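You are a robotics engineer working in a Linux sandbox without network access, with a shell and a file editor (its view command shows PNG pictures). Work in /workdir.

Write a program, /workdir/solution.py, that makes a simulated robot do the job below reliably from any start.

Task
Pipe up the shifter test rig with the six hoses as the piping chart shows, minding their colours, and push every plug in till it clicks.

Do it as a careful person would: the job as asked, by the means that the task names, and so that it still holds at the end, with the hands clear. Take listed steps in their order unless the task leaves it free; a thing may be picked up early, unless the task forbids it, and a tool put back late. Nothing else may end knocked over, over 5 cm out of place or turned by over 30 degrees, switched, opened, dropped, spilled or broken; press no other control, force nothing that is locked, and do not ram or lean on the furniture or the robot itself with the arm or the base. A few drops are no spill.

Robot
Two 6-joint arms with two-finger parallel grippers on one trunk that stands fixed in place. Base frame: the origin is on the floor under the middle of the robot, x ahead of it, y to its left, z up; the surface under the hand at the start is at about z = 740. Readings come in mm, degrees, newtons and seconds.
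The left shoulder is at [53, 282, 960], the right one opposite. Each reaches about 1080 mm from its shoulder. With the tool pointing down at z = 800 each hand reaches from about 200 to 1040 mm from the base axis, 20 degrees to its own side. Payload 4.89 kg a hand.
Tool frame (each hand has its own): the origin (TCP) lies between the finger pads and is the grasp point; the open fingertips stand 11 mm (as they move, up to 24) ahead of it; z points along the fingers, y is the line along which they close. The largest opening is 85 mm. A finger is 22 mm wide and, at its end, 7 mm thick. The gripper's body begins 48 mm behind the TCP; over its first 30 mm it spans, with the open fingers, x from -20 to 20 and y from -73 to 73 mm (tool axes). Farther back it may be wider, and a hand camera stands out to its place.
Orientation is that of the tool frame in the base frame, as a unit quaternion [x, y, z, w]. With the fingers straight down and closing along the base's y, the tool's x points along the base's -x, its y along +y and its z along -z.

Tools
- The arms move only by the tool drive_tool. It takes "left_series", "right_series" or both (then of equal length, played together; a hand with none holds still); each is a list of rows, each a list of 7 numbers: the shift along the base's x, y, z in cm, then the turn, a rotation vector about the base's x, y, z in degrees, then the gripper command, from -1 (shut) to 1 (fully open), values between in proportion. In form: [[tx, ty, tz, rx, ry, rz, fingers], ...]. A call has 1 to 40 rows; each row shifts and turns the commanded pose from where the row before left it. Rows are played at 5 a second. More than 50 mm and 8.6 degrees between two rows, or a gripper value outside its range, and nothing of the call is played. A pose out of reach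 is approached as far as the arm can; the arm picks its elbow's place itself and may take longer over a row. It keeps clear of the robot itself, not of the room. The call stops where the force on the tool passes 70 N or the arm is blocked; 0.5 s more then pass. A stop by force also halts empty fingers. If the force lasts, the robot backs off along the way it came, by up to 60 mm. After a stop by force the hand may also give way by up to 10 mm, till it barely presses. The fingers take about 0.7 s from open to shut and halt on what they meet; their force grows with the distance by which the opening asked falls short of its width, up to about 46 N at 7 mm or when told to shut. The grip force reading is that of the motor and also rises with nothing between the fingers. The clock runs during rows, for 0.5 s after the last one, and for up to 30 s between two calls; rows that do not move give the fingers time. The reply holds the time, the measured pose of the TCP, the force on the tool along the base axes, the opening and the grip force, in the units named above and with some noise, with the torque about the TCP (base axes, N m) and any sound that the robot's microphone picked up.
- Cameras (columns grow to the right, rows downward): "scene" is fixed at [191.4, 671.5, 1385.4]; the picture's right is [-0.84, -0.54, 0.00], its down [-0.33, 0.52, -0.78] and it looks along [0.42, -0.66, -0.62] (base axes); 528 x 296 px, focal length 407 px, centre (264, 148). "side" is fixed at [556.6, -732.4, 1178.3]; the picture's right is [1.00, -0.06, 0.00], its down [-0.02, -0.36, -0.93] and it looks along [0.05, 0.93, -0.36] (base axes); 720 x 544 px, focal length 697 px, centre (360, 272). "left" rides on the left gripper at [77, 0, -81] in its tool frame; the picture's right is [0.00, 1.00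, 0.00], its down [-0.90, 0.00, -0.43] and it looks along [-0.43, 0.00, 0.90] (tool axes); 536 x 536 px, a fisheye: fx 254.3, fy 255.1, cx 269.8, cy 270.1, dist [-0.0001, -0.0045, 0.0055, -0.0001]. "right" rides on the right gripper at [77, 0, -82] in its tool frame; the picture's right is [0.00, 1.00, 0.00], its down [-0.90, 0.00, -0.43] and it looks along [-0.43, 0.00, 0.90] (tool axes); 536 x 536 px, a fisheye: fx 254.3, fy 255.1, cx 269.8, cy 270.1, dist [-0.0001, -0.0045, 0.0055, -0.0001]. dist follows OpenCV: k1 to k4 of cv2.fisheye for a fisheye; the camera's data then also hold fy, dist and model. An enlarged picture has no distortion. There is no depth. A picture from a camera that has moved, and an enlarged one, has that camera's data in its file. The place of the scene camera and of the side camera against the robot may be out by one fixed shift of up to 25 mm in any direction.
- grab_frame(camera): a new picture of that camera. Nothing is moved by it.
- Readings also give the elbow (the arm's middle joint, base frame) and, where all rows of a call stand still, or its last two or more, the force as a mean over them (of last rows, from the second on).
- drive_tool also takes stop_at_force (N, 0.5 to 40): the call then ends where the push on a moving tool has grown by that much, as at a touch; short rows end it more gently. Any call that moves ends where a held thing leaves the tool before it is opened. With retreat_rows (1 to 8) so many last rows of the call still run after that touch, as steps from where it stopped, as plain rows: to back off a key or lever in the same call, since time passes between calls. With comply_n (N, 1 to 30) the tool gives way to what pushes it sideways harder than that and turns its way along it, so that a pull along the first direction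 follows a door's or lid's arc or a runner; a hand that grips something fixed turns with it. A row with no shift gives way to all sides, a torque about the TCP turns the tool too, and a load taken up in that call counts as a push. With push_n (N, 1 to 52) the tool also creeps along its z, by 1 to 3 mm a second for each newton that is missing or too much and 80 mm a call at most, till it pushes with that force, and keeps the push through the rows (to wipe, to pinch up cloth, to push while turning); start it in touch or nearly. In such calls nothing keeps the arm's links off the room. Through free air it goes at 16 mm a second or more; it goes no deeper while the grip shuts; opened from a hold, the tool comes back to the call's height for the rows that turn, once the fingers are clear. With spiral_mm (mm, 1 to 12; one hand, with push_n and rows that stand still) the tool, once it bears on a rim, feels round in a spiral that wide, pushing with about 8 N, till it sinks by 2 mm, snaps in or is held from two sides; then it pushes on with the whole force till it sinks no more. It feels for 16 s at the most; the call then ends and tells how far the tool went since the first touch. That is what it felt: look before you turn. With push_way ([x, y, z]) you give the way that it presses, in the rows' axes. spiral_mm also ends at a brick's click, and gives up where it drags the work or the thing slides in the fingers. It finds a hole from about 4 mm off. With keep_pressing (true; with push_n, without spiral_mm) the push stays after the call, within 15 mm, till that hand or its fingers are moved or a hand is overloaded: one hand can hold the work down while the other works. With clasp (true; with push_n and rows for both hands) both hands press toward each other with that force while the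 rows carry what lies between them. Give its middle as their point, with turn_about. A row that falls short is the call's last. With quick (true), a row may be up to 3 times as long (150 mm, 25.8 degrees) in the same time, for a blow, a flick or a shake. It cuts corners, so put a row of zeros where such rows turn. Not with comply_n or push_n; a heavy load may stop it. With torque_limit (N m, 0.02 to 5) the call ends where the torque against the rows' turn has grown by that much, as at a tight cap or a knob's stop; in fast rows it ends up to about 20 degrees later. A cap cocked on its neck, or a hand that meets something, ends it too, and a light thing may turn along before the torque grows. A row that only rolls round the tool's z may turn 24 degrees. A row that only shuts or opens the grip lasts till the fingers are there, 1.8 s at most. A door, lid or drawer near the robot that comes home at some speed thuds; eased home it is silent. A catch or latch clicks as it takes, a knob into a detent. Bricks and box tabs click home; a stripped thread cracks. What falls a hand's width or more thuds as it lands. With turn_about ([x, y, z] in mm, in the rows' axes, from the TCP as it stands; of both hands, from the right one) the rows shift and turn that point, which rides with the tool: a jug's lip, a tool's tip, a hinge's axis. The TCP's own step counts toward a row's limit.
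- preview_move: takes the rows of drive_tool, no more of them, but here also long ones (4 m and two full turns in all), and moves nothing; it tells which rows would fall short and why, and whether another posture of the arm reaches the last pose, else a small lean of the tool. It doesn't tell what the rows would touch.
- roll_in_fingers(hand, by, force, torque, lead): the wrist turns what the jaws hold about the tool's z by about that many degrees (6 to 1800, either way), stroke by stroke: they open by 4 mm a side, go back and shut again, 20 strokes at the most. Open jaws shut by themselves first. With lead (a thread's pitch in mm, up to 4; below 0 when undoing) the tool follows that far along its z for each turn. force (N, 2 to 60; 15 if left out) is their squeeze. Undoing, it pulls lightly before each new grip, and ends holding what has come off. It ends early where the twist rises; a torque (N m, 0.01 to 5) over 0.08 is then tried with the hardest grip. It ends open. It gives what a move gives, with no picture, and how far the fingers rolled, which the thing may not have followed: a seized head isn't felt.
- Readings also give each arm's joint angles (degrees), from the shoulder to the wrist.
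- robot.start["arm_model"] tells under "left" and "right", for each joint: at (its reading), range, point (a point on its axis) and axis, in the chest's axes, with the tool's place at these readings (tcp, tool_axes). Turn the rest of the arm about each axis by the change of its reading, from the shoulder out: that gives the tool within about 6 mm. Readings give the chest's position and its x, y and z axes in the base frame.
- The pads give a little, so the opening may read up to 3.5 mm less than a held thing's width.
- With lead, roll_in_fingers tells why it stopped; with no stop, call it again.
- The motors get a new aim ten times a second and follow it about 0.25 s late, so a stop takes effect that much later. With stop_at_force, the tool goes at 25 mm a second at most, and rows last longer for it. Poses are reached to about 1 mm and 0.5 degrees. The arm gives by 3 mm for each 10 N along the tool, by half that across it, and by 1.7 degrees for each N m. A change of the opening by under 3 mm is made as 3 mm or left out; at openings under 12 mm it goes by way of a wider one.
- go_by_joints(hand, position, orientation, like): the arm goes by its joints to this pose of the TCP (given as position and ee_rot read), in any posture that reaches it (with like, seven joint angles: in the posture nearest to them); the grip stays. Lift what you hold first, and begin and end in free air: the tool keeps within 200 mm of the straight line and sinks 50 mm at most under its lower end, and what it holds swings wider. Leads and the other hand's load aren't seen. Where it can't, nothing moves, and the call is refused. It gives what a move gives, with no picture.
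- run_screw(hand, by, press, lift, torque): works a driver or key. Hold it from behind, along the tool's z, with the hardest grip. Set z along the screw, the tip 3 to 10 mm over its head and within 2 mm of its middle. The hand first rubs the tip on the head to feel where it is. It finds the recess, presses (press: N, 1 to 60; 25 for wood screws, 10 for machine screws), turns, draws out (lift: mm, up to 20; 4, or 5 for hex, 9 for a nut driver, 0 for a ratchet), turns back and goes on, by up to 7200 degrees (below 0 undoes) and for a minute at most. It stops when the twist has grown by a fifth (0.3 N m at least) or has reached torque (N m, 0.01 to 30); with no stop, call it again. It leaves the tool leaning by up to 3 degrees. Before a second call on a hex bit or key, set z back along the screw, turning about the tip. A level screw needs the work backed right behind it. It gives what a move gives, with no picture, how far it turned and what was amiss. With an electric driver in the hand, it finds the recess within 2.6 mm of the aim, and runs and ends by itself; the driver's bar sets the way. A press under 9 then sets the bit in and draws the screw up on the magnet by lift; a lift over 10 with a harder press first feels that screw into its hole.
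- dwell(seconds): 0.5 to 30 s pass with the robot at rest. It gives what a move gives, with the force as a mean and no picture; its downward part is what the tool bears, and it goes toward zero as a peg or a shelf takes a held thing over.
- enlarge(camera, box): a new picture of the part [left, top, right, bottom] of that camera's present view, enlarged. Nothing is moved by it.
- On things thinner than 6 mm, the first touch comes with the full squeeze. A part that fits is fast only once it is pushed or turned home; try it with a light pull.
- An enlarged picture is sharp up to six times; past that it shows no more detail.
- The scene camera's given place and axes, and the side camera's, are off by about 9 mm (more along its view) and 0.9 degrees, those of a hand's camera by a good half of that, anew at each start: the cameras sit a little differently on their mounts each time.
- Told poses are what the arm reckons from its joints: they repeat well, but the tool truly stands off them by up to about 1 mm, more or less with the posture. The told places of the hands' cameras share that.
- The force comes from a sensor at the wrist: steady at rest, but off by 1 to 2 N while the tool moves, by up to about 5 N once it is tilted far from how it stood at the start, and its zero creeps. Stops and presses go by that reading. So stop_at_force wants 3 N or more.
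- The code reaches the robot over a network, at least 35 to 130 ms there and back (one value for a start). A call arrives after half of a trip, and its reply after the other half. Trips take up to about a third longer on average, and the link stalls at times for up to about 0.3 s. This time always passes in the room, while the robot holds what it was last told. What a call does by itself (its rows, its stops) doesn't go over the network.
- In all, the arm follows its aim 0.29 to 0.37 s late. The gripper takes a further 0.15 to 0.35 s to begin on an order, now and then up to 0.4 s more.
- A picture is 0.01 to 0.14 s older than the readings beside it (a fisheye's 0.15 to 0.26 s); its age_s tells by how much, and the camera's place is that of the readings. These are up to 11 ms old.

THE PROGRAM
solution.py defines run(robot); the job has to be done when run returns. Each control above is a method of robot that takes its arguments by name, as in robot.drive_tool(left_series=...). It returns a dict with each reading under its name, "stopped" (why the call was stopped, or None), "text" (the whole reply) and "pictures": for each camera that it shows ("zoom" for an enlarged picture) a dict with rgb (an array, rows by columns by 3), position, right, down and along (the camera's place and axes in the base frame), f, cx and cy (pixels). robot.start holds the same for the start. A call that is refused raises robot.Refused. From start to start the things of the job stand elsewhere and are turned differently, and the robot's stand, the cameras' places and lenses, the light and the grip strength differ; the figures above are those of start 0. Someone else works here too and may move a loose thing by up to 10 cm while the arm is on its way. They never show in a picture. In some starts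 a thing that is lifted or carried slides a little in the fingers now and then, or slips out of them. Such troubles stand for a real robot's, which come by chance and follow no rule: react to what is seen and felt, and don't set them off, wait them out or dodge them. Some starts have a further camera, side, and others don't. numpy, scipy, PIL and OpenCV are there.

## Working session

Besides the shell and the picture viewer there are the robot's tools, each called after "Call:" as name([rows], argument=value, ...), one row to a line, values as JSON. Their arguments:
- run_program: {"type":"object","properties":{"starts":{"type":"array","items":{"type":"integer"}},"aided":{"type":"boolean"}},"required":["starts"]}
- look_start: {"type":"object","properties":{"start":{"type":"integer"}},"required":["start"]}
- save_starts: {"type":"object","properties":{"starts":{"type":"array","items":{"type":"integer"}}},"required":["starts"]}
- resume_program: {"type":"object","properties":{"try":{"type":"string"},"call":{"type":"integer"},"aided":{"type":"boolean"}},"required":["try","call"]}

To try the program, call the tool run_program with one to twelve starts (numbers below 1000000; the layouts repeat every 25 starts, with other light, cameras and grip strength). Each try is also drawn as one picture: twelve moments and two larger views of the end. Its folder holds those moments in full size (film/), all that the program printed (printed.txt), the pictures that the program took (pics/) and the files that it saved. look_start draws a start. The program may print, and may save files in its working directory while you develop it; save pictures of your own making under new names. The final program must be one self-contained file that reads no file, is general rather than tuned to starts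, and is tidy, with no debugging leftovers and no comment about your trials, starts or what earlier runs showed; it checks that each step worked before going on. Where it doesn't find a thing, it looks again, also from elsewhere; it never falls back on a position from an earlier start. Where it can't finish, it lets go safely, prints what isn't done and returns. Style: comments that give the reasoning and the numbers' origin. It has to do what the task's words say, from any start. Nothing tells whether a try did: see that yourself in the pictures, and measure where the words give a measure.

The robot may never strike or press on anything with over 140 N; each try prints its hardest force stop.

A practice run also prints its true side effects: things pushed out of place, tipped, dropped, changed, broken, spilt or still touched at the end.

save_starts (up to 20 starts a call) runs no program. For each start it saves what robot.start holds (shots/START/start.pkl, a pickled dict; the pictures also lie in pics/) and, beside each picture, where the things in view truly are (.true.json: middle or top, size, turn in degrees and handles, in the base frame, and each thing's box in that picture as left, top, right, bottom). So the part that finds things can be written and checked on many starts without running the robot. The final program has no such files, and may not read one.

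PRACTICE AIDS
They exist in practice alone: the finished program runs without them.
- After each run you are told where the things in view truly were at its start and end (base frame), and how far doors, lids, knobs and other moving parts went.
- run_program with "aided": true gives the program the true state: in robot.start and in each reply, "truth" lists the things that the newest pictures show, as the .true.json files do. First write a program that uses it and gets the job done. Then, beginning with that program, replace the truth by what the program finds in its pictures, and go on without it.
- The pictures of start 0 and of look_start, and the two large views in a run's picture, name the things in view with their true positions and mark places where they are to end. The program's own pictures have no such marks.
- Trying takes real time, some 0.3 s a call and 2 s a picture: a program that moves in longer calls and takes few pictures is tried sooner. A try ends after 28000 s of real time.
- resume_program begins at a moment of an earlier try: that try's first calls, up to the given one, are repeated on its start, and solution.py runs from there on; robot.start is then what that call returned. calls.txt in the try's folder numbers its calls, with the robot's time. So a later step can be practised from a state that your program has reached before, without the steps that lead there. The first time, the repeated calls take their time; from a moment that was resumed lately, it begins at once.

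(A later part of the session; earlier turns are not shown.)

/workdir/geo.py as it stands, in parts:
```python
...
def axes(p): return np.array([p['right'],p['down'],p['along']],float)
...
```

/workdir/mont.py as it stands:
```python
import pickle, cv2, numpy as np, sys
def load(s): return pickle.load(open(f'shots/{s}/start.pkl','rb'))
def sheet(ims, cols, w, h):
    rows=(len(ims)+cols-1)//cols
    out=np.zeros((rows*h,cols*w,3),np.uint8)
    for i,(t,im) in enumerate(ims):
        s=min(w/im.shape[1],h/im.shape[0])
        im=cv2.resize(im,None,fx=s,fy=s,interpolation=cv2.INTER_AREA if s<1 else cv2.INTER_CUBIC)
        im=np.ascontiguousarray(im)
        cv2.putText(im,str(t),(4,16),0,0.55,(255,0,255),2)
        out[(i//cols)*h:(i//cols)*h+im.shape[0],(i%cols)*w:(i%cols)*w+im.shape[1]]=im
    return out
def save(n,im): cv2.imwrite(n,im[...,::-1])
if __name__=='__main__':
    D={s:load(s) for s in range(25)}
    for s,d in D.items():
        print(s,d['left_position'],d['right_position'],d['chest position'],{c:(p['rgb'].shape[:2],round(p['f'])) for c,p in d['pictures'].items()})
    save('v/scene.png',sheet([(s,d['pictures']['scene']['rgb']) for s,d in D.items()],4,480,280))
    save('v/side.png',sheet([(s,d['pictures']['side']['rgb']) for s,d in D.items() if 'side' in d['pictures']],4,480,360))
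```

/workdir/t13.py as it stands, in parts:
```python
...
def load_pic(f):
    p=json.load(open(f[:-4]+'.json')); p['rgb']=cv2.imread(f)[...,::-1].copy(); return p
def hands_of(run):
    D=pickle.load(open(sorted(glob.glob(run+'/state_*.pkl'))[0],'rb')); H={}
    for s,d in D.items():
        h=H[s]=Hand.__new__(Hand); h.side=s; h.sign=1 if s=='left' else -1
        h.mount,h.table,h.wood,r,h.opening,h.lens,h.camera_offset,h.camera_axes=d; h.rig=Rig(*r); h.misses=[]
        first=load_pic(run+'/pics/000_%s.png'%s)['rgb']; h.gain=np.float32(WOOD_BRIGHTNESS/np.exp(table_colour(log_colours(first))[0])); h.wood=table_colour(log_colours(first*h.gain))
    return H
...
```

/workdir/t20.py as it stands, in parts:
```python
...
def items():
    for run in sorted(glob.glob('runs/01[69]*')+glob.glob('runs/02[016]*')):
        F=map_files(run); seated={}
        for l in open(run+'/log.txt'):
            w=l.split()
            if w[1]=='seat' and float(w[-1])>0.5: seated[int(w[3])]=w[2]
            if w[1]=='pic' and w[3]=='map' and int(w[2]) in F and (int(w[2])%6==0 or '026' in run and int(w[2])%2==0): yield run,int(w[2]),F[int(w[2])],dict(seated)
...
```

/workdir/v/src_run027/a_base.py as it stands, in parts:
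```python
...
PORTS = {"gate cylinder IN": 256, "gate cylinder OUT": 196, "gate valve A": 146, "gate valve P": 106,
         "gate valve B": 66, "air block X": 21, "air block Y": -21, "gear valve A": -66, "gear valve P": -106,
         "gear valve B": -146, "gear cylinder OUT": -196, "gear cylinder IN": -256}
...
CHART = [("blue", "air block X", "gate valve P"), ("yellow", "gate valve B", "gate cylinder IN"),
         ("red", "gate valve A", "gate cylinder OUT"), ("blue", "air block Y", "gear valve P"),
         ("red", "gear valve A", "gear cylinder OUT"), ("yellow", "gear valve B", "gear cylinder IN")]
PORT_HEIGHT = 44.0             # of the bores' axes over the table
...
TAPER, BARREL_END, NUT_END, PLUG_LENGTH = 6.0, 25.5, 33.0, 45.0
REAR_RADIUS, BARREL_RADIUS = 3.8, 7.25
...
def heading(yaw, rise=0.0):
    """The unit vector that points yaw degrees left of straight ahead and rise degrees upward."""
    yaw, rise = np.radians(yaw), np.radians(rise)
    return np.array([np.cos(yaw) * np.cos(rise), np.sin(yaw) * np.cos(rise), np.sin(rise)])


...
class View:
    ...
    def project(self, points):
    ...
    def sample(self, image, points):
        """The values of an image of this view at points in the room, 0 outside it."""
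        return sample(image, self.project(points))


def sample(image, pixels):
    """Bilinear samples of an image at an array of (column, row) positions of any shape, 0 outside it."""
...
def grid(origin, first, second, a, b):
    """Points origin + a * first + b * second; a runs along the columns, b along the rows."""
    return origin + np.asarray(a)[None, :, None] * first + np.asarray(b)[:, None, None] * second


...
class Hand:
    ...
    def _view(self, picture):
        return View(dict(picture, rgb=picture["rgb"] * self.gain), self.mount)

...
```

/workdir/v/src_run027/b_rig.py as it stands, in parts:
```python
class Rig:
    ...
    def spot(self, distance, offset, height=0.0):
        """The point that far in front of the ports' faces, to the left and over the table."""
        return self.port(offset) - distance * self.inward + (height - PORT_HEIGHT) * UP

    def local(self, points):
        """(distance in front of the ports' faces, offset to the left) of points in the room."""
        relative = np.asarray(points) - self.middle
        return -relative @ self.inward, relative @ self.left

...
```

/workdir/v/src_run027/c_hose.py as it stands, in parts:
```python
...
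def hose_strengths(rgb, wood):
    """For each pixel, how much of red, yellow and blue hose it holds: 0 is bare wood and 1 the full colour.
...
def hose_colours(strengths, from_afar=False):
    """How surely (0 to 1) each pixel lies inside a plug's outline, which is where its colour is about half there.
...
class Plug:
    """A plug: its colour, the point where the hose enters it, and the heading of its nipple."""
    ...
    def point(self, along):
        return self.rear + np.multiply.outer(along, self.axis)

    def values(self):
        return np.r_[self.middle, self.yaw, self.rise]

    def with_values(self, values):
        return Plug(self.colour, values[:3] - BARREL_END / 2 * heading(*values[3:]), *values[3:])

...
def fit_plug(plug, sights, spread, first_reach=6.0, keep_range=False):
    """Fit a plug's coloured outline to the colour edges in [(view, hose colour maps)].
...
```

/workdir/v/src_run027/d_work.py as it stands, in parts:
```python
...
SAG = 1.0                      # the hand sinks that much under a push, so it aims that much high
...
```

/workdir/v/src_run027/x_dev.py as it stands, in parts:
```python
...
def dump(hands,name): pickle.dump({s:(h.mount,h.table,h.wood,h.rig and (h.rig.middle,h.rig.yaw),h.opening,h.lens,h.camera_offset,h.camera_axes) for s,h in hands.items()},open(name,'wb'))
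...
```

View /workdir/runs/027_start140/film.png

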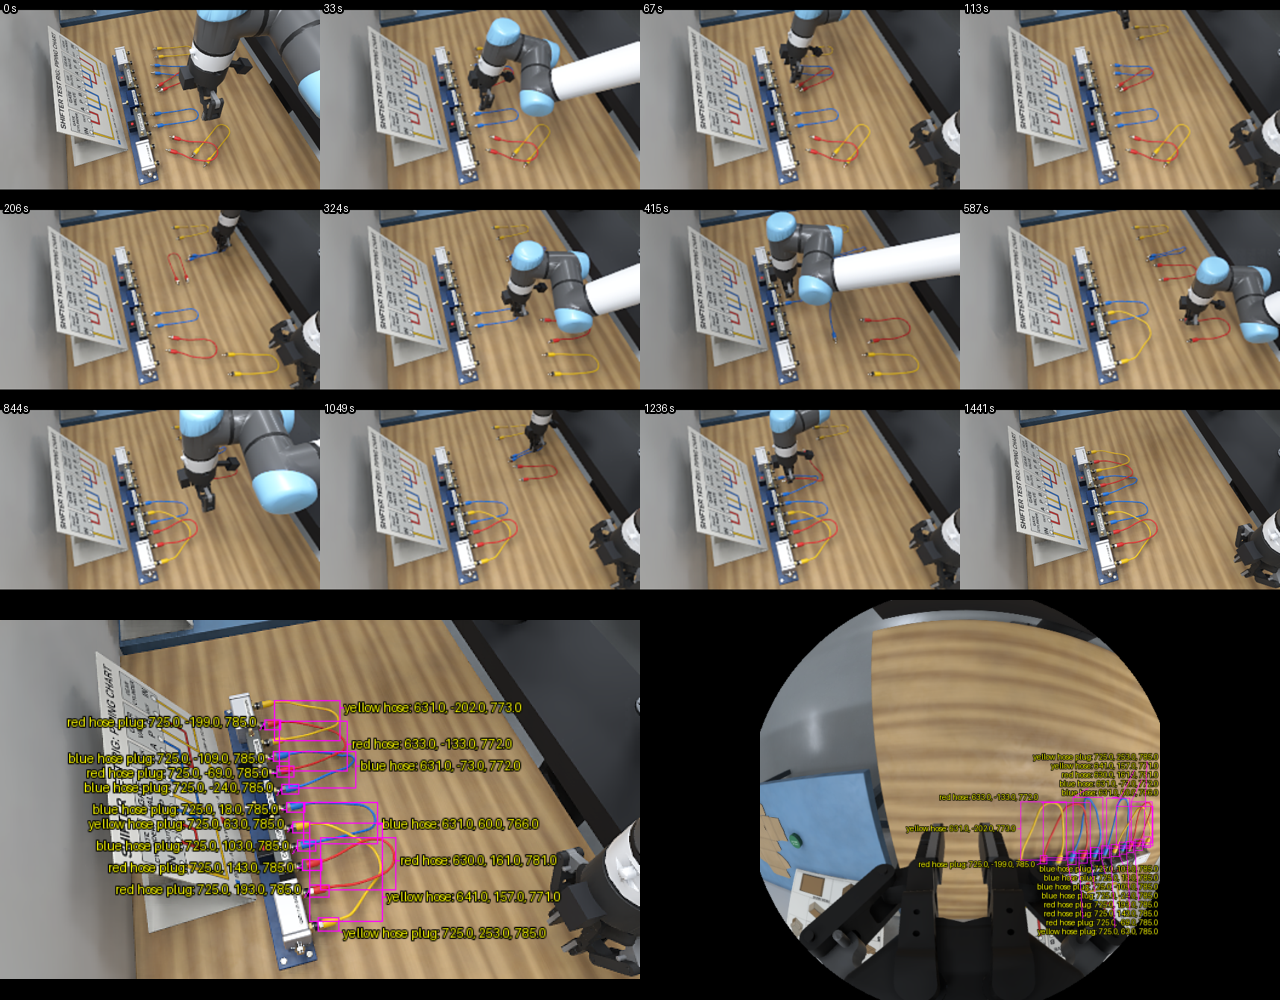

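```bash
cd /workdir && awk '$1>=571 && $1<=665' runs/027_start140/log.txt | cut -c1-220; grep -n "pic" runs/027_start140/log.txt | awk '{print $2,$4,$5,$6}' | tr '\n' ';' | cut -c1-2500; cat sh.py
```

```text
 571   seat yellow 256 [ 1.1  0.3 -0.  -0.2 -0. ] 1.0
 571 connect yellow 66 256 empty []
 571 checkpoint {21: 'blue', 106: 'blue', 66: 'yellow', 256: 'yellow'}
 571 connect red 146 196 empty [146, 196]
 574   pic 26 map
 574   hoses [('r', None, 77), ('r', None, -64)]
 574   can take red [270.1 143.9] -20.0 0.000 True
 581   plug [436.6 150.1   5.1] -18.3 rise 0.7 share 1.0
 586   lowered [436.3 150.3 766.4] aim-err [ 0.   0.1 -0.6] F [-0.1 -0.   0.4] gap 22.0  
 588   shut [436.3 150.3 766.4] aim-err [ 0.   0.1 -0.6] F [-0.2 -0.1  0.4] gap 14.3  
 604   carried [688.2 141.5 827.8] aim-err [ 0.5 -0.8 -0.3] F [-0.4  0.4  0.4] gap 14.3  
 609   in hand [-3.  -1.7 -2.2  1.3 -2. ] tip [-3.1 -0.9 -3.3] 0.8
 609   pic 27 hand
 616   probe 0 0 depth -0.0 [705.2 142.  806.9] aim-err [0. 0. 0.] F [-0.1  0.1 -0.3] gap 14.1 stopped in row 6 (left hand): the force on the tool changed by as much as was asked; the c 
 624   probe 0 -3 depth 0.4 [705.5 141.8 804. ] aim-err [0. 0. 0.] F [-1.1  0.6  0. ] gap 14.1 stopped in row 6 (left hand): the force on the tool changed by as much as was asked; the c 
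 632   probe 0 3 depth 7.9 [713.1 142.8 810.4] aim-err [ 0.9 -0.5 -0.7] F [-6.3  0.2  2.7] gap 14.1  
 634   push depth 7.8 [713.6 142.5 810.7] aim-err [11.9 -0.2 -1. ] F [-39.    4.4  10.9] gap 14.1  
 636   push depth 7.8 [714.  142.4 810.9] aim-err [16.6 -0.1 -1.2] F [-54.1   5.2  16. ] gap 14.1  
 638 WATCH left [714.7 142.2 810.9] yaw -1.8 F [-66.1   5.6  17.5] None  ['push_home1021', 'shift222', 'go219', 'follow216', 'drive199']
 638   push depth 8.2 [714.7 142.2 810.9] aim-err [20.1  0.1 -1.2] F [-66.1   5.6  17.5] gap 14.3  
 640   eased [713.1 142.8 811.7] aim-err [1.8 1.2 3.5] F [-7.  -2.7 -4.8] gap 14.3  
 648   laid down [637.6 144.6 775.3] aim-err [0. 0. 0.] F [ 1.1 -0.3  1.3] gap 14.1 stopped in row 13 (left hand): the force on the tool changed by as much as was asked; the  
 652   seat red 146 [0. 0. 0. 0. 0.] 0.0
 652   pic 28 seat
 654   seat red 146 [0. 0. 0. 0. 0.] 0.0
 654   pic 29 seat
 656   seat red 146 [0. 0. 0. 0. 0.] 0.0
 656   pic 30 seat
 656 connect red 146 196 empty [146, 196]
 659   pic 31 map
 659   hoses [('r', None, 76), ('r', None, 78)]
 665   pic 32 map
 665   hoses [('r', None, 77), ('y', None, 76), ('b', None, -38), ('b', None, -43)]
 665 tow red 1
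69 1 map ;75 2 map ;81 3 map ;113 4 map ;119 5 map ;165 6 map ;171 7 map ;212 8 map ;218 9 map ;225 10 map ;271 11 map ;277 12 map ;281 13 map ;313 14 map ;317 15 map ;349 16 map ;356 17 map ;362 18 map ;398 19 hand ;417 20 map ;447 21 hand ;466 22 map ;504 23 hand ;523 24 map ;555 25 hand ;574 26 map ;609 27 hand ;652 28 seat ;654 29 seat ;656 30 seat ;659 31 map ;665 32 map ;672 33 map ;714 34 map ;720 35 map ;727 36 map ;763 37 hand ;782 38 map ;815 39 hand ;837 40 map ;843 41 map ;849 42 map ;865 43 map ;897 44 map ;901 45 map ;947 46 map ;978 47 map ;984 48 map ;990 49 map ;pic map  ;pic map  ;pic map  ;pic hand  ;pic map  ;pic hand  ;pic map  ;pic hand  ;pic map  ;pic hand  ;pic map  ;pic hand  ;pic map  ;pic hand  ;
from mont import *
import glob
run=sorted(glob.glob('runs/*'))[-1] if sys.argv[1]=='-' else glob.glob('runs/'+sys.argv[1])[0]
F=sorted(glob.glob(run+'/dev_*'+(sys.argv[2] if len(sys.argv)>2 else '')+'*'))
cols=int(sys.argv[3]) if len(sys.argv)>3 else 4; w=int(sys.argv[4]) if len(sys.argv)>4 else 400
if len(sys.argv)>5: F=[f for f in F if eval(sys.argv[5],{'i':int(f.split('dev_')[1][:3])})]
I=[(f.split('dev_')[1][:-4],cv2.imread(f)[...,::-1]) for f in F]
h=int(max(im.shape[0]/im.shape[1] for _,im in I)*w); h=min(h,w)
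save('v/a.png',sheet(I,cols,w,h)); print(len(I))
```

```bash
cd /workdir && python3 sh.py 027_start140 hand 3 520 'i in (19,21,23,25,27,37)'; ls runs/027_start140/pics | head -100 | tr '\n' ' '
```

```text
6
000_left.json 000_left.png 000_right.json 000_right.png 000_scene.json 000_scene.png 000_side.json 000_side.png 015_zoom.json 015_zoom.png 017_zoom.json 017_zoom.png 020_zoom.json 020_zoom.png 022_zoom.json 022_zoom.png 024_zoom.json 024_zoom.png 041_zoom.json 041_zoom.png 043_zoom.json 043_zoom.png 046_zoom.json 046_zoom.png 048_zoom.json 048_zoom.png 050_zoom.json 050_zoom.png 054_right.json 054_right.png 058_left.json 058_left.png 062_right.json 062_right.png 067_right.json 067_right.png 079_right.json 079_right.png 083_left.json 083_left.png 088_left.json 088_left.png 098_left.json 098_left.png 102_right.json 102_right.png 105_right.json 105_right.png 116_right.json 116_right.png 120_left.json 120_left.png 123_right.json 123_right.png 128_right.json 128_right.png 138_right.json 138_right.png 141_left.json 141_left.png 144_left.json 144_left.png 148_left.json 148_left.png 158_left.json 158_left.png 160_left.json 160_left.png 165_left.json 165_left.png 175_left.json 175_left.png 178_right.json 178_right.png 182_left.json 182_left.png 184_zoom.json 184_zoom.png 188_zoom.json 188_zoom.png 197_zoom.json 197_zoom.png 208_zoom.json 208_zoom.png 210_left.json 210_left.png 212_zoom.json 212_zoom.png 216_zoom.json 216_zoom.png 225_zoom.json 225_zoom.png 235_zoom.json 235_zoom.png 238_left.json 238_left.png 240_zoom.json 240_zoom.png 244_zoom.json 244_zoom.png 
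```

View /workdir/v/a.png

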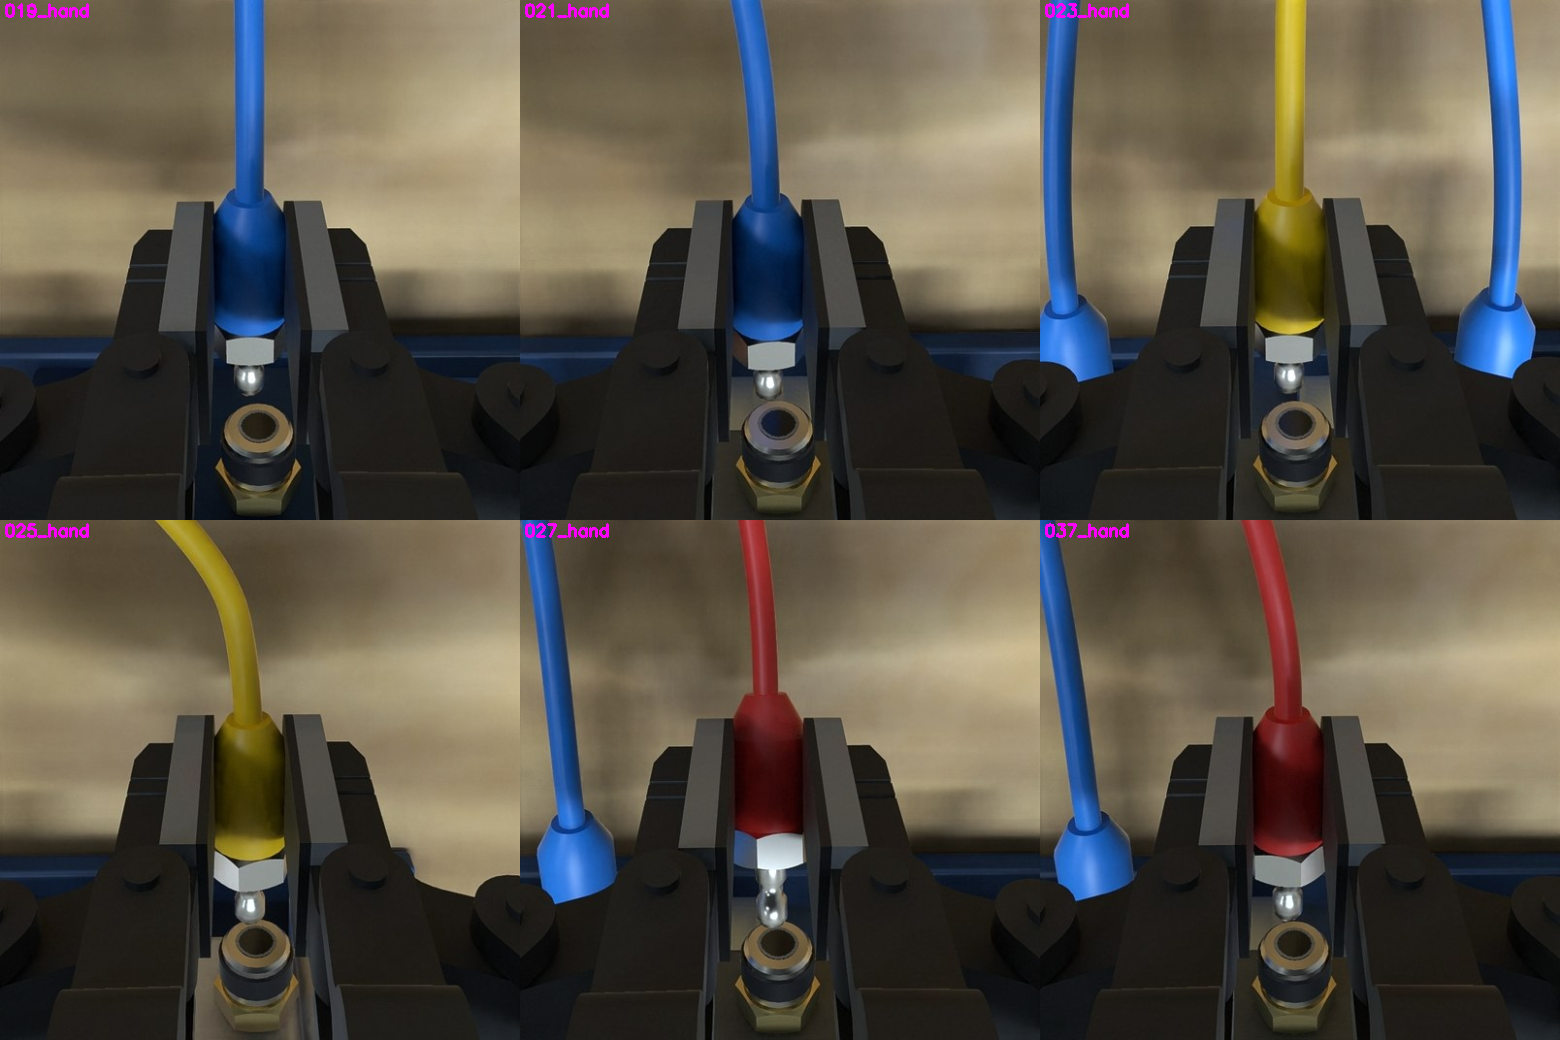

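```bash
cd /workdir && awk '$2>=585 && $2<=612 || $3>=585 && $3<=612' runs/027_start140/calls.txt | cut -c1-260 | head -30; head -3 runs/027_start140/calls.txt; cat t18.py; ls runs/027_start140/pics | sed -n 100,140p | tr '\n' ' '
```

```text
261 586.8 s drive_tool
262 588.3 s drive_tool
263 604.9 s drive_tool
264 606.6 s drive_tool
265 608.1 s drive_tool
266 609.6 s drive_tool
267 609.7 s enlarge
268 611.5 s drive_tool
1 2.6 s drive_tool
2 5.4 s drive_tool
3 7.3 s drive_tool
import pickle,sys,numpy as np
from t13 import *
D=pickle.load(open('v/inhand.pkl','rb')); HH={}
D=[d for d in D if d[0][5:8] in('016','019') or d[0].endswith('021_start27')]
for target in (0,170,220,300):
    res={}
    for run,s,port,f in D:
        H=HH.setdefault(run,None) or hands_of(run); HH[run]=H; h=H[s]; p=load_pic(f)
        g=target/np.exp(h.wood[0]) if target else 1.0
        wood=table_colour(log_colours(load_pic(run+'/pics/000_%s.png'%s)['rgb']*np.float32(g)))
        p['rgb']=p['rgb']*np.float32(g); v=View(p,h.mount); rig=h.rig
        col={PORTS[n]:c for c,*ns in CHART for n in ns}[port]
        e=Plug(col,rig.spot(11+45,port,PORT_HEIGHT+SAG),rig.yaw)
        seen,share=fit_plug(e,[(v,hose_colours(hose_strengths(v.rgb,wood)))],np.array([4,1,4,1.0,1.5]),keep_range=True)
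        res.setdefault((run[5:],s),[]).append((share,*(seen.point(45.)-e.point(45.))))
    A=np.concatenate([v for k,v in res.items() if '021' not in k[0]])
    print(target,'share pct',np.percentile(A[:,0],[0,2,10,50]).round(2),'tip mean',A[:,1:].mean(0).round(2),'sd',A[:,1:].std(0).round(2),'max',abs(A[:,1:]).max(0).round(1),'| 27L',np.median(res['021_start27','left'],0).round(2),np.min(res['021_start27','left'],0)[0].round(2))
244_zoom.png 253_zoom.json 253_zoom.png 263_zoom.json 263_zoom.png 265_left.json 265_left.png 268_zoom.json 268_zoom.png 272_zoom.json 272_zoom.png 280_zoom.json 280_zoom.png 291_zoom.json 291_zoom.png 293_left.json 293_left.png 295_zoom.json 295_zoom.png 298_zoom.json 298_zoom.png 307_zoom.json 307_zoom.png 333_zoom.json 333_zoom.png 335_zoom.json 335_zoom.png 337_zoom.json 337_zoom.png 339_left.json 339_left.png 342_right.json 342_right.png 345_left.json 345_left.png 349_left.json 349_left.png 359_left.json 359_left.png 362_right.json 362_right.png 
```

```bash
cd /workdir && cat > t22.py <<'P'
import pickle,sys,numpy as np, multiprocessing as mp
from t13 import *
COL={PORTS[n]:c for c,*ns in CHART for n in ns}
def inhand(run):
    H=hands_of(run); out=[]
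    for f in sorted(glob.glob(run+'/pics/*_zoom.json')):
        p=json.load(open(f))
        for s,h in H.items():
            d,o=h.rig.local(np.array(p['position'])); z=p['position'][2]-h.table
            port=min(COL,key=lambda q:abs(q-o))
            if abs(d-120)<10 and abs(z-145)<8 and abs(port-o)<9 and port*h.sign>0: out.append((run,s,port,f[:-5]+'.png'))
    return out
HH={}
def setup(d):
    run,s,port,f=d
    if run not in HH: HH[run]=hands_of(run)
    h=HH[run][s]; v=h._view(load_pic(f))
    return h,v,Plug(COL[port],h.rig.spot(11+45,port,PORT_HEIGHT+SAG),h.rig.yaw),(v,hose_colours(hose_strengths(v.rgb,h.wood)))
def work(d):
    cv2.setNumThreads(1)
    h,v,e,sight=setup(d); r=[]
    seen,share=fit_plug(e,[sight],np.array([4,1,4,1.0,1.5]),keep_range=True); r.append((seen.rise,share))
    for r0 in (0,25,-20):
        seen,share=fit_plug(e.with_values(e.values()+[0,0,0,0,r0]),[sight],np.array([4,1,4,1.0,30]),keep_range=True); r.append((seen.rise,share))
    return d,r
if __name__=='__main__':
    D=[d for run in sorted(glob.glob('runs/019*')+glob.glob('runs/027*')+glob.glob('runs/021_start27')) for d in inhand(run)]
    pickle.dump(D,open('v/inhand2.pkl','wb')); print(len(D))
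    with mp.Pool(2) as p: R=p.map(work,D,chunksize=6)
    pickle.dump(R,open('v/t22.pkl','wb'))
    A=np.array([r for _,r in R])
    for k in range(4): print(k,'rise',np.percentile(A[:,k,0],[0,2,10,50,90,98,100]).round(1),'share',np.percentile(A[:,k,1],[0,2,10,50]).round(2))
    for d,r in R:
        if max(abs(x[0]) for x in r[:2])>8 or '140/pics/307' in d[3]: print(d[3],COL[d[2]],np.round(r,2).tolist())
P
time python3 t22.py
```

```text
211
0 rise [-3.9 -2.2 -1.4 -0.2  1.2  2.2  2.7] share [0.41 0.62 0.72 0.91]
1 rise [-6.7 -3.6 -2.5 -0.5  2.4  5.  19.8] share [0.41 0.62 0.74 0.91]
2 rise [-6.8 -3.6 -2.3  0.1 39.3 44.9 72.2] share [0.47 0.58 0.69 0.9 ]
3 rise [-6.6 -3.6 -2.5 -0.6  2.3  4.7 11.2] share [0.56 0.63 0.74 0.91]
runs/021_start27/pics/242_zoom.png blue [[1.74, 0.41], [19.83, 0.41], [38.97, 0.47], [1.97, 0.69]]
runs/021_start27/pics/281_zoom.png blue [[2.58, 0.56], [11.44, 0.75], [35.54, 0.76], [11.16, 0.74]]
runs/027_start140/pics/307_zoom.png red [[-1.72, 0.87], [-3.26, 0.88], [37.09, 0.76], [-3.49, 0.88]]
real	0m33.579s
user	0m56.999s
sys	0m2.642s
```

```bash
cd /workdir && cat > t23.py <<'P'
from t22 import *
from mont import sheet,save
def draw(v,p):
    im=np.clip(v.rgb*0.9,0,255).astype(np.uint8).copy()
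    t=np.linspace(0,2*np.pi,40)
    for al,r in ((0,REAR_RADIUS),(TAPER,BARREL_RADIUS),(BARREL_END,BARREL_RADIUS),(NUT_END,8),(42.3,2.7)):
        P=p.rear+np.column_stack([np.full(40,al),r*np.cos(t),r*np.sin(t)])@p.frame
        cv2.polylines(im,[np.round(v.project(P)).astype(np.int32)],True,(0,255,0),1)
    cv2.circle(im,tuple(np.round(v.project(p.point(45.))).astype(int).tolist()),2,(255,0,255),-1)
    c=v.project(p.point(25.)).astype(int); return im[c[1]-190:c[1]+150,c[0]-130:c[0]+130]
if __name__=='__main__':
    D=pickle.load(open('v/inhand2.pkl','rb')); ims=[]
    d=[d for d in D if '140/pics/307' in d[3]][0]; h,v,e,sight=setup(d); print(v.rgb.shape)
    for r0 in (0,10,20,30):
        seen,share=fit_plug(e.with_values(e.values()+[0,0,0,0,r0]),[sight],np.array([4,1,4,1.0,0.1]),keep_range=True)
        ims.append(('%d %.2f %s'%(r0,share,(seen.middle-e.middle).round(1)),draw(v,seen)))
    for d in [d for d in D if '140/pics' in d[3]][:4]:
        h,v,e,sight=setup(d); seen,share=fit_plug(e,[sight],np.array([4,1,4,1.0,1.5]),keep_range=True)
        ims.append(('%.2f %s'%(share,(seen.middle-e.middle).round(1)),draw(v,seen)))
    save('v/a.png',sheet(ims,4,400,520))
P
python3 t23.py
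```

```text
(536, 536, 3)
```

View /workdir/v/a.png

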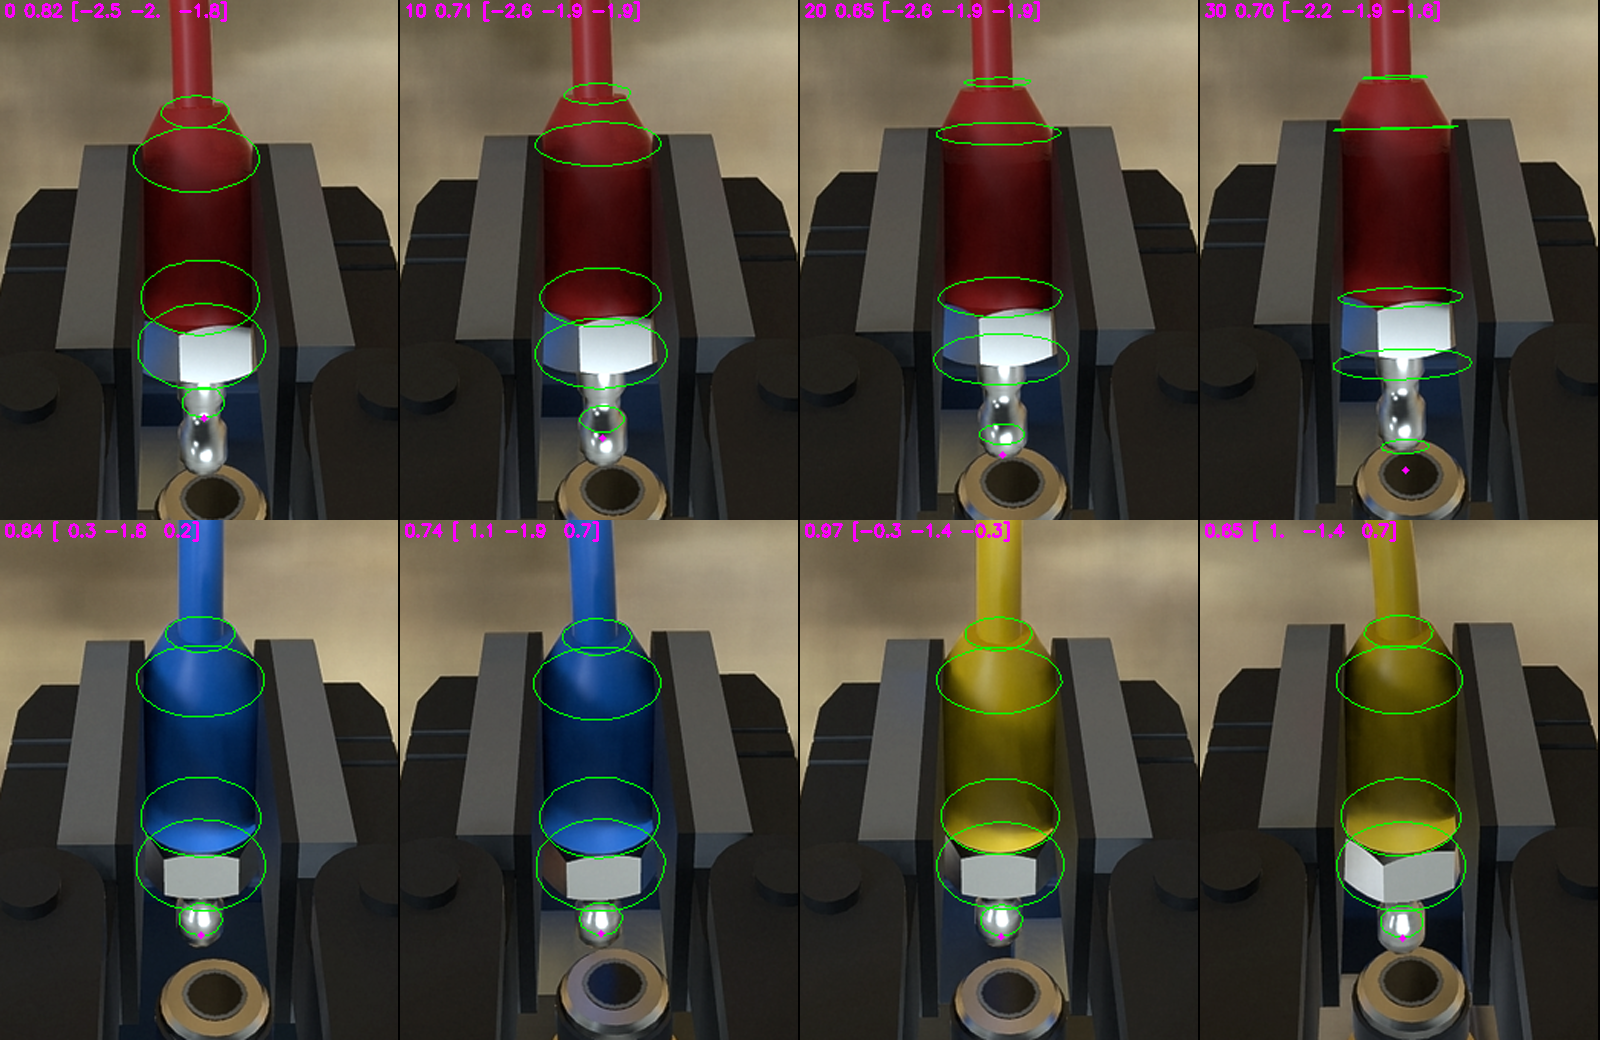

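```bash
cd /workdir && cat > t24.py <<'P'
from t22 import *
from mont import sheet,save
def work(d):
    cv2.setNumThreads(1)
    h,v,e,sight=setup(d)
    seen,share=fit_plug(e,[sight],np.array([4,1,4,1.0,1.5]),keep_range=True)
    seen=seen.with_values(np.r_[seen.values()[:4],0])
    strip=v.sample(v.rgb,grid(seen.rear,seen.side,seen.axis,np.arange(-5,5.01,0.25),np.arange(25,70,0.25)))
    return d,strip,h.gain,seen.values()-e.values()
if __name__=='__main__':
    D=pickle.load(open('v/inhand2.pkl','rb'))
    with mp.Pool(2) as p: R=p.map(work,D,chunksize=6)
    pickle.dump(R,open('v/t24.pkl','wb'))
    S=[np.clip(r[1]*0.8,0,255).astype(np.uint8) for r in R]; S+=[S[0]*0]*(-len(S)%43)
    im=np.vstack([np.hstack(S[i:i+43]) for i in range(0,len(S),43)]); cv2.imwrite('v/a.png',im[...,::-1])
    print([i for i,r in enumerate(R) if '140/pics/307' in r[0][3]])
    A=np.array([r[3] for r in R]); print(np.percentile(A,[0,1,5,50,95,99,100],axis=0).round(1))
P
python3 t24.py
```

```text
[154]
[[-3.3 -2.2 -2.9 -1.7  0. ]
 [-2.5 -2.1 -2.  -1.4  0. ]
 [-0.8 -1.8 -0.6 -0.9  0. ]
 [ 0.2 -0.3  0.1  0.2  0. ]
 [ 1.1  1.9  0.8  1.3  0. ]
 [ 1.5  2.3  1.2  2.   0. ]
 [ 3.   3.1  2.4  3.5  0. ]]
```

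View /workdir/v/a.png

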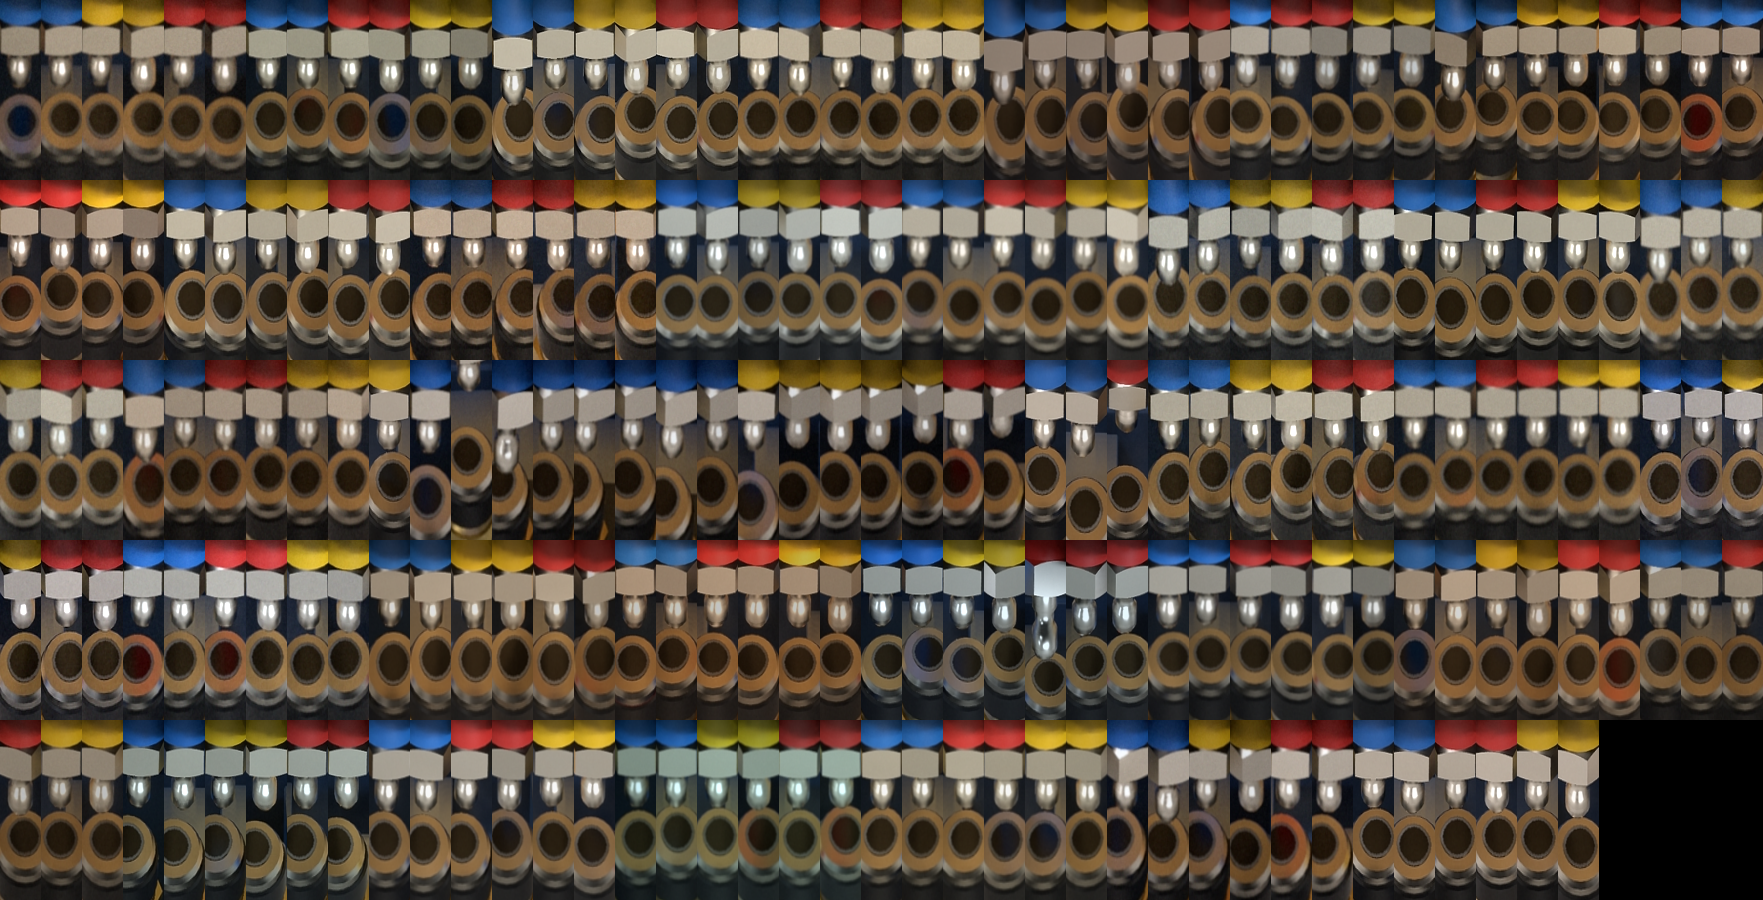

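```bash
cd /workdir && cat > t25.py <<'P'
from t23 import *
D=pickle.load(open('v/inhand2.pkl','rb')); ims=[]
for i in (12,24,35,71,83,98):
    h,v,e,sight=setup(D[i]); seen,share=fit_plug(e,[sight],np.array([4,1,4,1.0,1.5]),keep_range=True)
    ims.append(('%s %.2f %s'%(D[i][0][5:],share,(seen.middle-e.middle).round(1)),draw(v,seen)))
    c=v.project(seen.point(25.)).astype(int); ims.append(('',(sight[1][c[1]-190:c[1]+150,c[0]-130:c[0]+130]*255).astype(np.uint8)))
save('v/a.png',sheet(ims,6,290,380))
P
python3 t25.py
```

```text
(no output)
```

View /workdir/v/a.png

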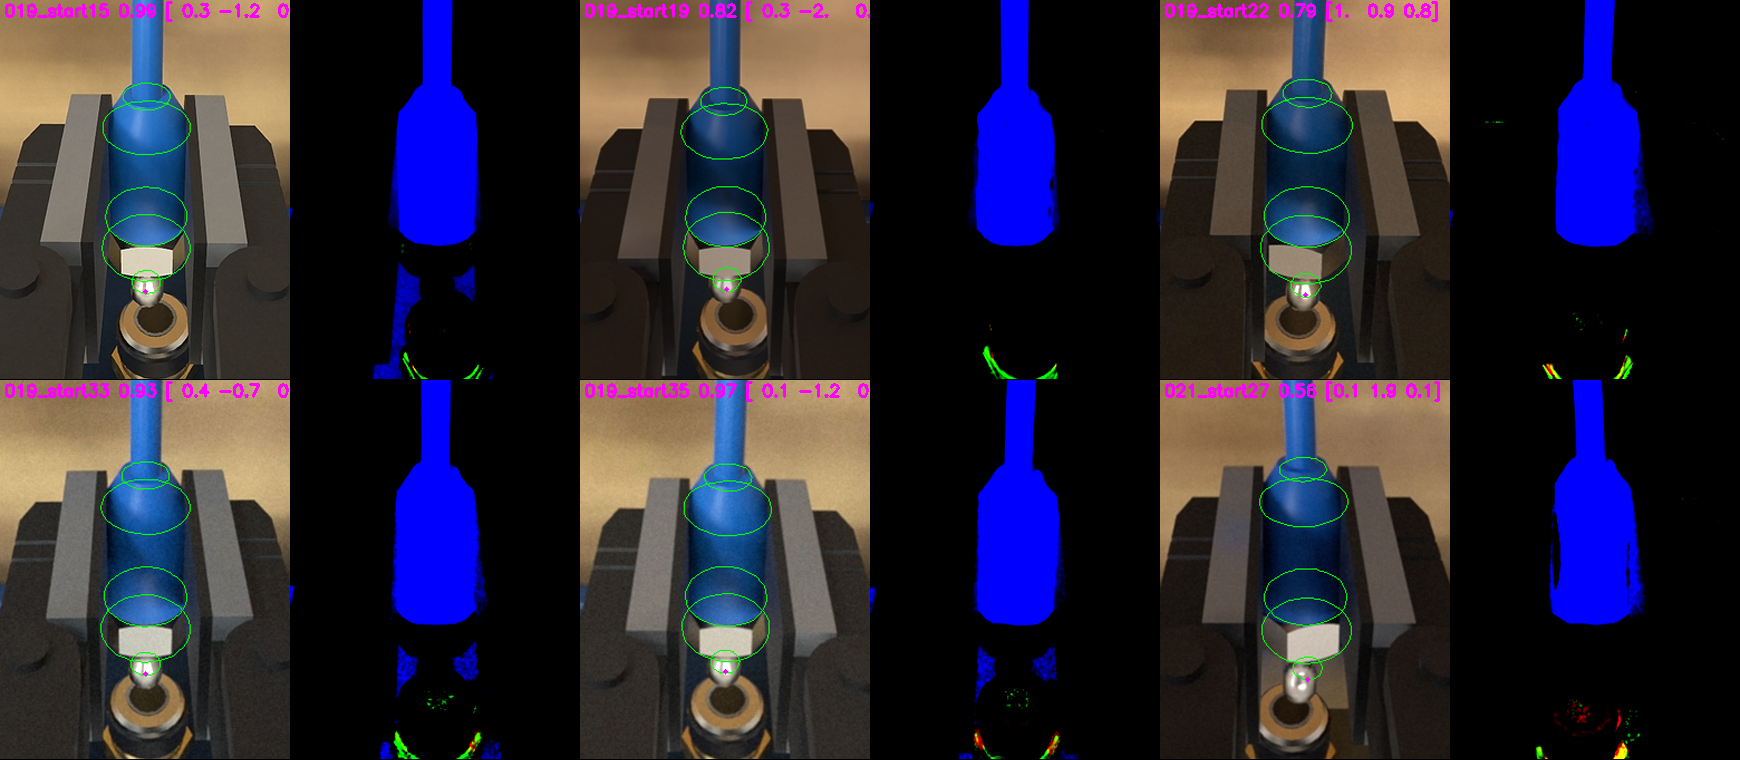

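```bash
cd /workdir && cat > t26.py <<'P'
from t23 import *
D=pickle.load(open('v/inhand2.pkl','rb')); R=pickle.load(open('v/t24.pkl','rb'))
for i in (11,12,13,24,25,35,36):
    h,v,e,sight=setup(D[i]); seen,share=fit_plug(e,[sight],np.array([4,1,4,1.0,1.5]),keep_range=True)
    print(i,D[i][3],D[i][2],(v.position-e.middle).round(1),(seen.values()-e.values()).round(1),R[i][3].round(1),v.focal.round(),v.axes[2].round(2))
P
python3 t26.py
```

```text
11 runs/019_start12/pics/472_zoom.png -256 [-73.5   0.3  98.5] [-0.1  0.7 -0.1  0.4  0.1] [-0.1  0.7 -0.1  0.4  0. ] [658. 658.] [ 0.41  0.   -0.91]
12 runs/019_start15/pics/197_zoom.png 21 [-80.3   1.6  90.2] [ 0.3 -1.2  0.3 -0.7  2.3] [ 0.3 -1.2  0.3 -0.7  0. ] [624. 624.] [ 0.5  -0.01 -0.87]
13 runs/019_start15/pics/221_zoom.png 106 [-72.7   1.2  97.5] [ 0.1 -1.1  0.1 -0.2 -1. ] [ 0.1 -1.1  0.1 -0.2  0. ] [651. 651.] [ 0.42 -0.01 -0.91]
24 runs/019_start19/pics/183_zoom.png 21 [-83.5   0.2  87.2] [ 0.3 -2.   0.2  0.4  2.3] [ 0.3 -2.   0.2  0.4  0. ] [604. 604.] [ 0.48 -0.   -0.87]
25 runs/019_start19/pics/211_zoom.png 106 [-75.3   0.6  94. ] [ 0.7 -1.5  0.6  0.3 -1. ] [ 0.7 -1.5  0.6  0.3  0. ] [615. 615.] [ 0.4  -0.   -0.92]
35 runs/019_start22/pics/277_zoom.png 21 [-83.3  -3.5  98.6] [1.  0.9 0.8 0.9 1.3] [1.  0.9 0.8 0.9 0. ] [695. 695.] [ 0.5  -0.01 -0.87]
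36 runs/019_start22/pics/304_zoom.png 106 [-72.8  -2.8 107.2] [ 1.8  0.8  1.2  0.5 -1.6] [1.8 0.8 1.2 0.5 0. ] [710. 710.] [ 0.41 -0.01 -0.91]
```

```bash
cd /workdir && cat > t27.py <<'P'
from t22 import *
def pitch_by_glint(plug, view):
    pitches = np.arange(-15.0, 35.0, 0.5)
    balls = plug.middle + (42.3 - BARREL_END / 2) * np.array([heading(plug.yaw, rise) for rise in plug.rise + pitches])
    strip = view.sample(view.rgb, balls[:, None] + np.arange(-4.0, 4.1, 0.25)[:, None] * plug.side).min(axis=-1)
    spots = (cv2.GaussianBlur(strip, (0, 0), 2.0) - cv2.GaussianBlur(strip, (0, 0), 8.0))[:, 8:-8].max(axis=1)
    peaks = (spots == ndimage.maximum_filter1d(spots, 9)) & (spots > 0.55 * spots.max())
    return pitches[peaks].max(), spots
def work(d):
    cv2.setNumThreads(1)
    h,v,e,sight=setup(d)
    seen,share=fit_plug(e,[sight],np.array([4,1,4,1.0,1.5]),keep_range=True)
    seen=seen.with_values(np.r_[seen.values()[:4],0])
    return d,*pitch_by_glint(seen,v)
if __name__=='__main__':
    D=pickle.load(open('v/inhand2.pkl','rb'))
    with mp.Pool(2) as p: R=p.map(work,D,chunksize=6)
    by={}
    for d,p,s in R: by.setdefault((d[0][5:],d[1]),[]).append('%g(%d)'%(p,s.max()))
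    for k,v in by.items(): print(k,*v)
    print(R[154][2].round())
P
python3 t27.py
```

```text
('019_start12', 'left') -0.5(151) 0(154) -1.5(155) 2(155) -0.5(147) 1.5(138)
('019_start12', 'right') 0(160) 0.5(147) 0(160) 1.5(146) 0(148) 0(134)
('019_start15', 'left') 6(117) 0.5(119) 0.5(116) 2.5(112) 0.5(111) 2(116)
('019_start15', 'right') 0.5(148) 3(131) -0.5(133) 2(123) 0(130) 1(119)
('019_start19', 'left') 5.5(95) 0.5(99) 0.5(93) 2.5(105) 1(99) 1.5(93)
('019_start19', 'right') 0(98) 0.5(100) 0.5(88) 0(96) -0.5(90)
('019_start22', 'left') 5(146) 1(143) -0.5(143) -1(148) -1(140) -1.5(146)
('019_start22', 'right') -0.5(151) -1.5(145) -0.5(141) 1(138) 1(134) 1(139)
('019_start30', 'left') 0(155) 2(150) 0.5(146) 2(159) 0(148) 2.5(150)
('019_start30', 'right') -1(145) 0(136) 0(137) 1(125) 0(132) 0.5(124)
('019_start32', 'left') 0(132) 2.5(121) 0(112) 2.5(118) -0.5(129) 2(123)
('019_start32', 'right') -0.5(119) 0.5(112) -0.5(124) 0(109) 0.5(107) 3.5(104)
('019_start33', 'left') 6(140) 3(134) 0(135) 2(139) 3.5(133) 1.5(135)
('019_start33', 'right') 0.5(140) 1.5(132) 0.5(141) 1.5(135) 0.5(136) 2(135)
('019_start35', 'left') 5(118) -0.5(112) 0(112) 2(106) 4(110) 0.5(110)
('019_start35', 'right') 5(111) -0.5(96) 1(102) 0.5(100) 0(92) 0.5(96)
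('021_start27', 'right') 0.5(105) 0.5(126) 3(111) -5.5(82)
('021_start27', 'left') 1.5(130) 25(63) 17.5(98) 1.5(107) 1.5(100) 0.5(112) 4(110) 1.5(106) 1(113) 0(112) 1.5(123) 0.5(113) -2(113) 0.5(112) -2.5(70)
('027_start114', 'left') 0.5(153) -0.5(144) 0.5(147) 1(146) 0(146) 1(147)
('027_start114', 'right') -0.5(149) 1(147) 0(142) -0.5(135) -0.5(143) -0.5(137)
('027_start129', 'left') 0.5(151) -1(138) 0(159) 0.5(153) -0.5(138) 1.5(137)
('027_start129', 'right') -0.5(150) 0.5(136) 0(156) 1(136) 0.5(130) 1.5(132)
('027_start139', 'left') -0.5(115) 1(115) 0(113) 0.5(115) 0.5(110) 0.5(96)
('027_start139', 'right') 0(101) 0(96) 0(97) 0(96) 0(96) 2(88)
('027_start140', 'left') -1(145) -0.5(135) 0.5(136) 2.5(124) 22.5(120) 4(119) 3(115)
('027_start140', 'right') 0(132) -1.5(130) 0.5(127) 1(128) -0.5(125) -0.5(117)
('027_start163', 'left') 0.5(100) 2(103) 0(104) 3.5(98) 0.5(99) 3(101)
('027_start163', 'right') 0.5(98) 0.5(90) 0(97) 3(88) 0(90) 2(86)
('027_start174', 'left') -0.5(134) 0.5(141) 0(134) 1(147) 0.5(133) 0(137)
('027_start174', 'right') 1.5(136) 1.5(121) 0.5(131) 1(127) -0.5(121) 0(120)
('027_start23', 'left') -0.5(111) -0.5(112) -0.5(123) 1(115) 0(114) 0(115)
('027_start23', 'right') 0.5(129) 0(124) 0(123) 0.5(122) 0.5(119) 1.5(116)
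('027_start27', 'left') 1(131) 6(112) 0(114) 1(116) 0(123) 1.5(125)
('027_start27', 'right') 0(121) 2(118) 0(115) 1.5(122) 1(113) 3.5(107)
[ 28.  29.  30.  33.  36.  39.  42.  46.  50.  54.  58.  63.  66.  65.
  60.  56.  62.  67.  73.  78.  81.  82.  82.  79.  75.  70.  64.  60.
  56.  54.  52.  51.  51.  52.  55.  61.  70.  83.  97. 106. 106.  95.
  73.  49.  39.  29.  24.  26.  29.  30.  32.  34.  34.  35.  35.  35.
  35.  35.  35.  35.  35.  35.  37.  42.  43.  41.  40.  42.  46.  64.
  83.  99. 110. 117. 120. 121. 120. 117. 112. 105.  97.  88.  79.  72.
  67.  64.  62.  60.  57.  54.  51.  48.  45.  42.  38.  34.  30.  27.
  25.  25.]
```

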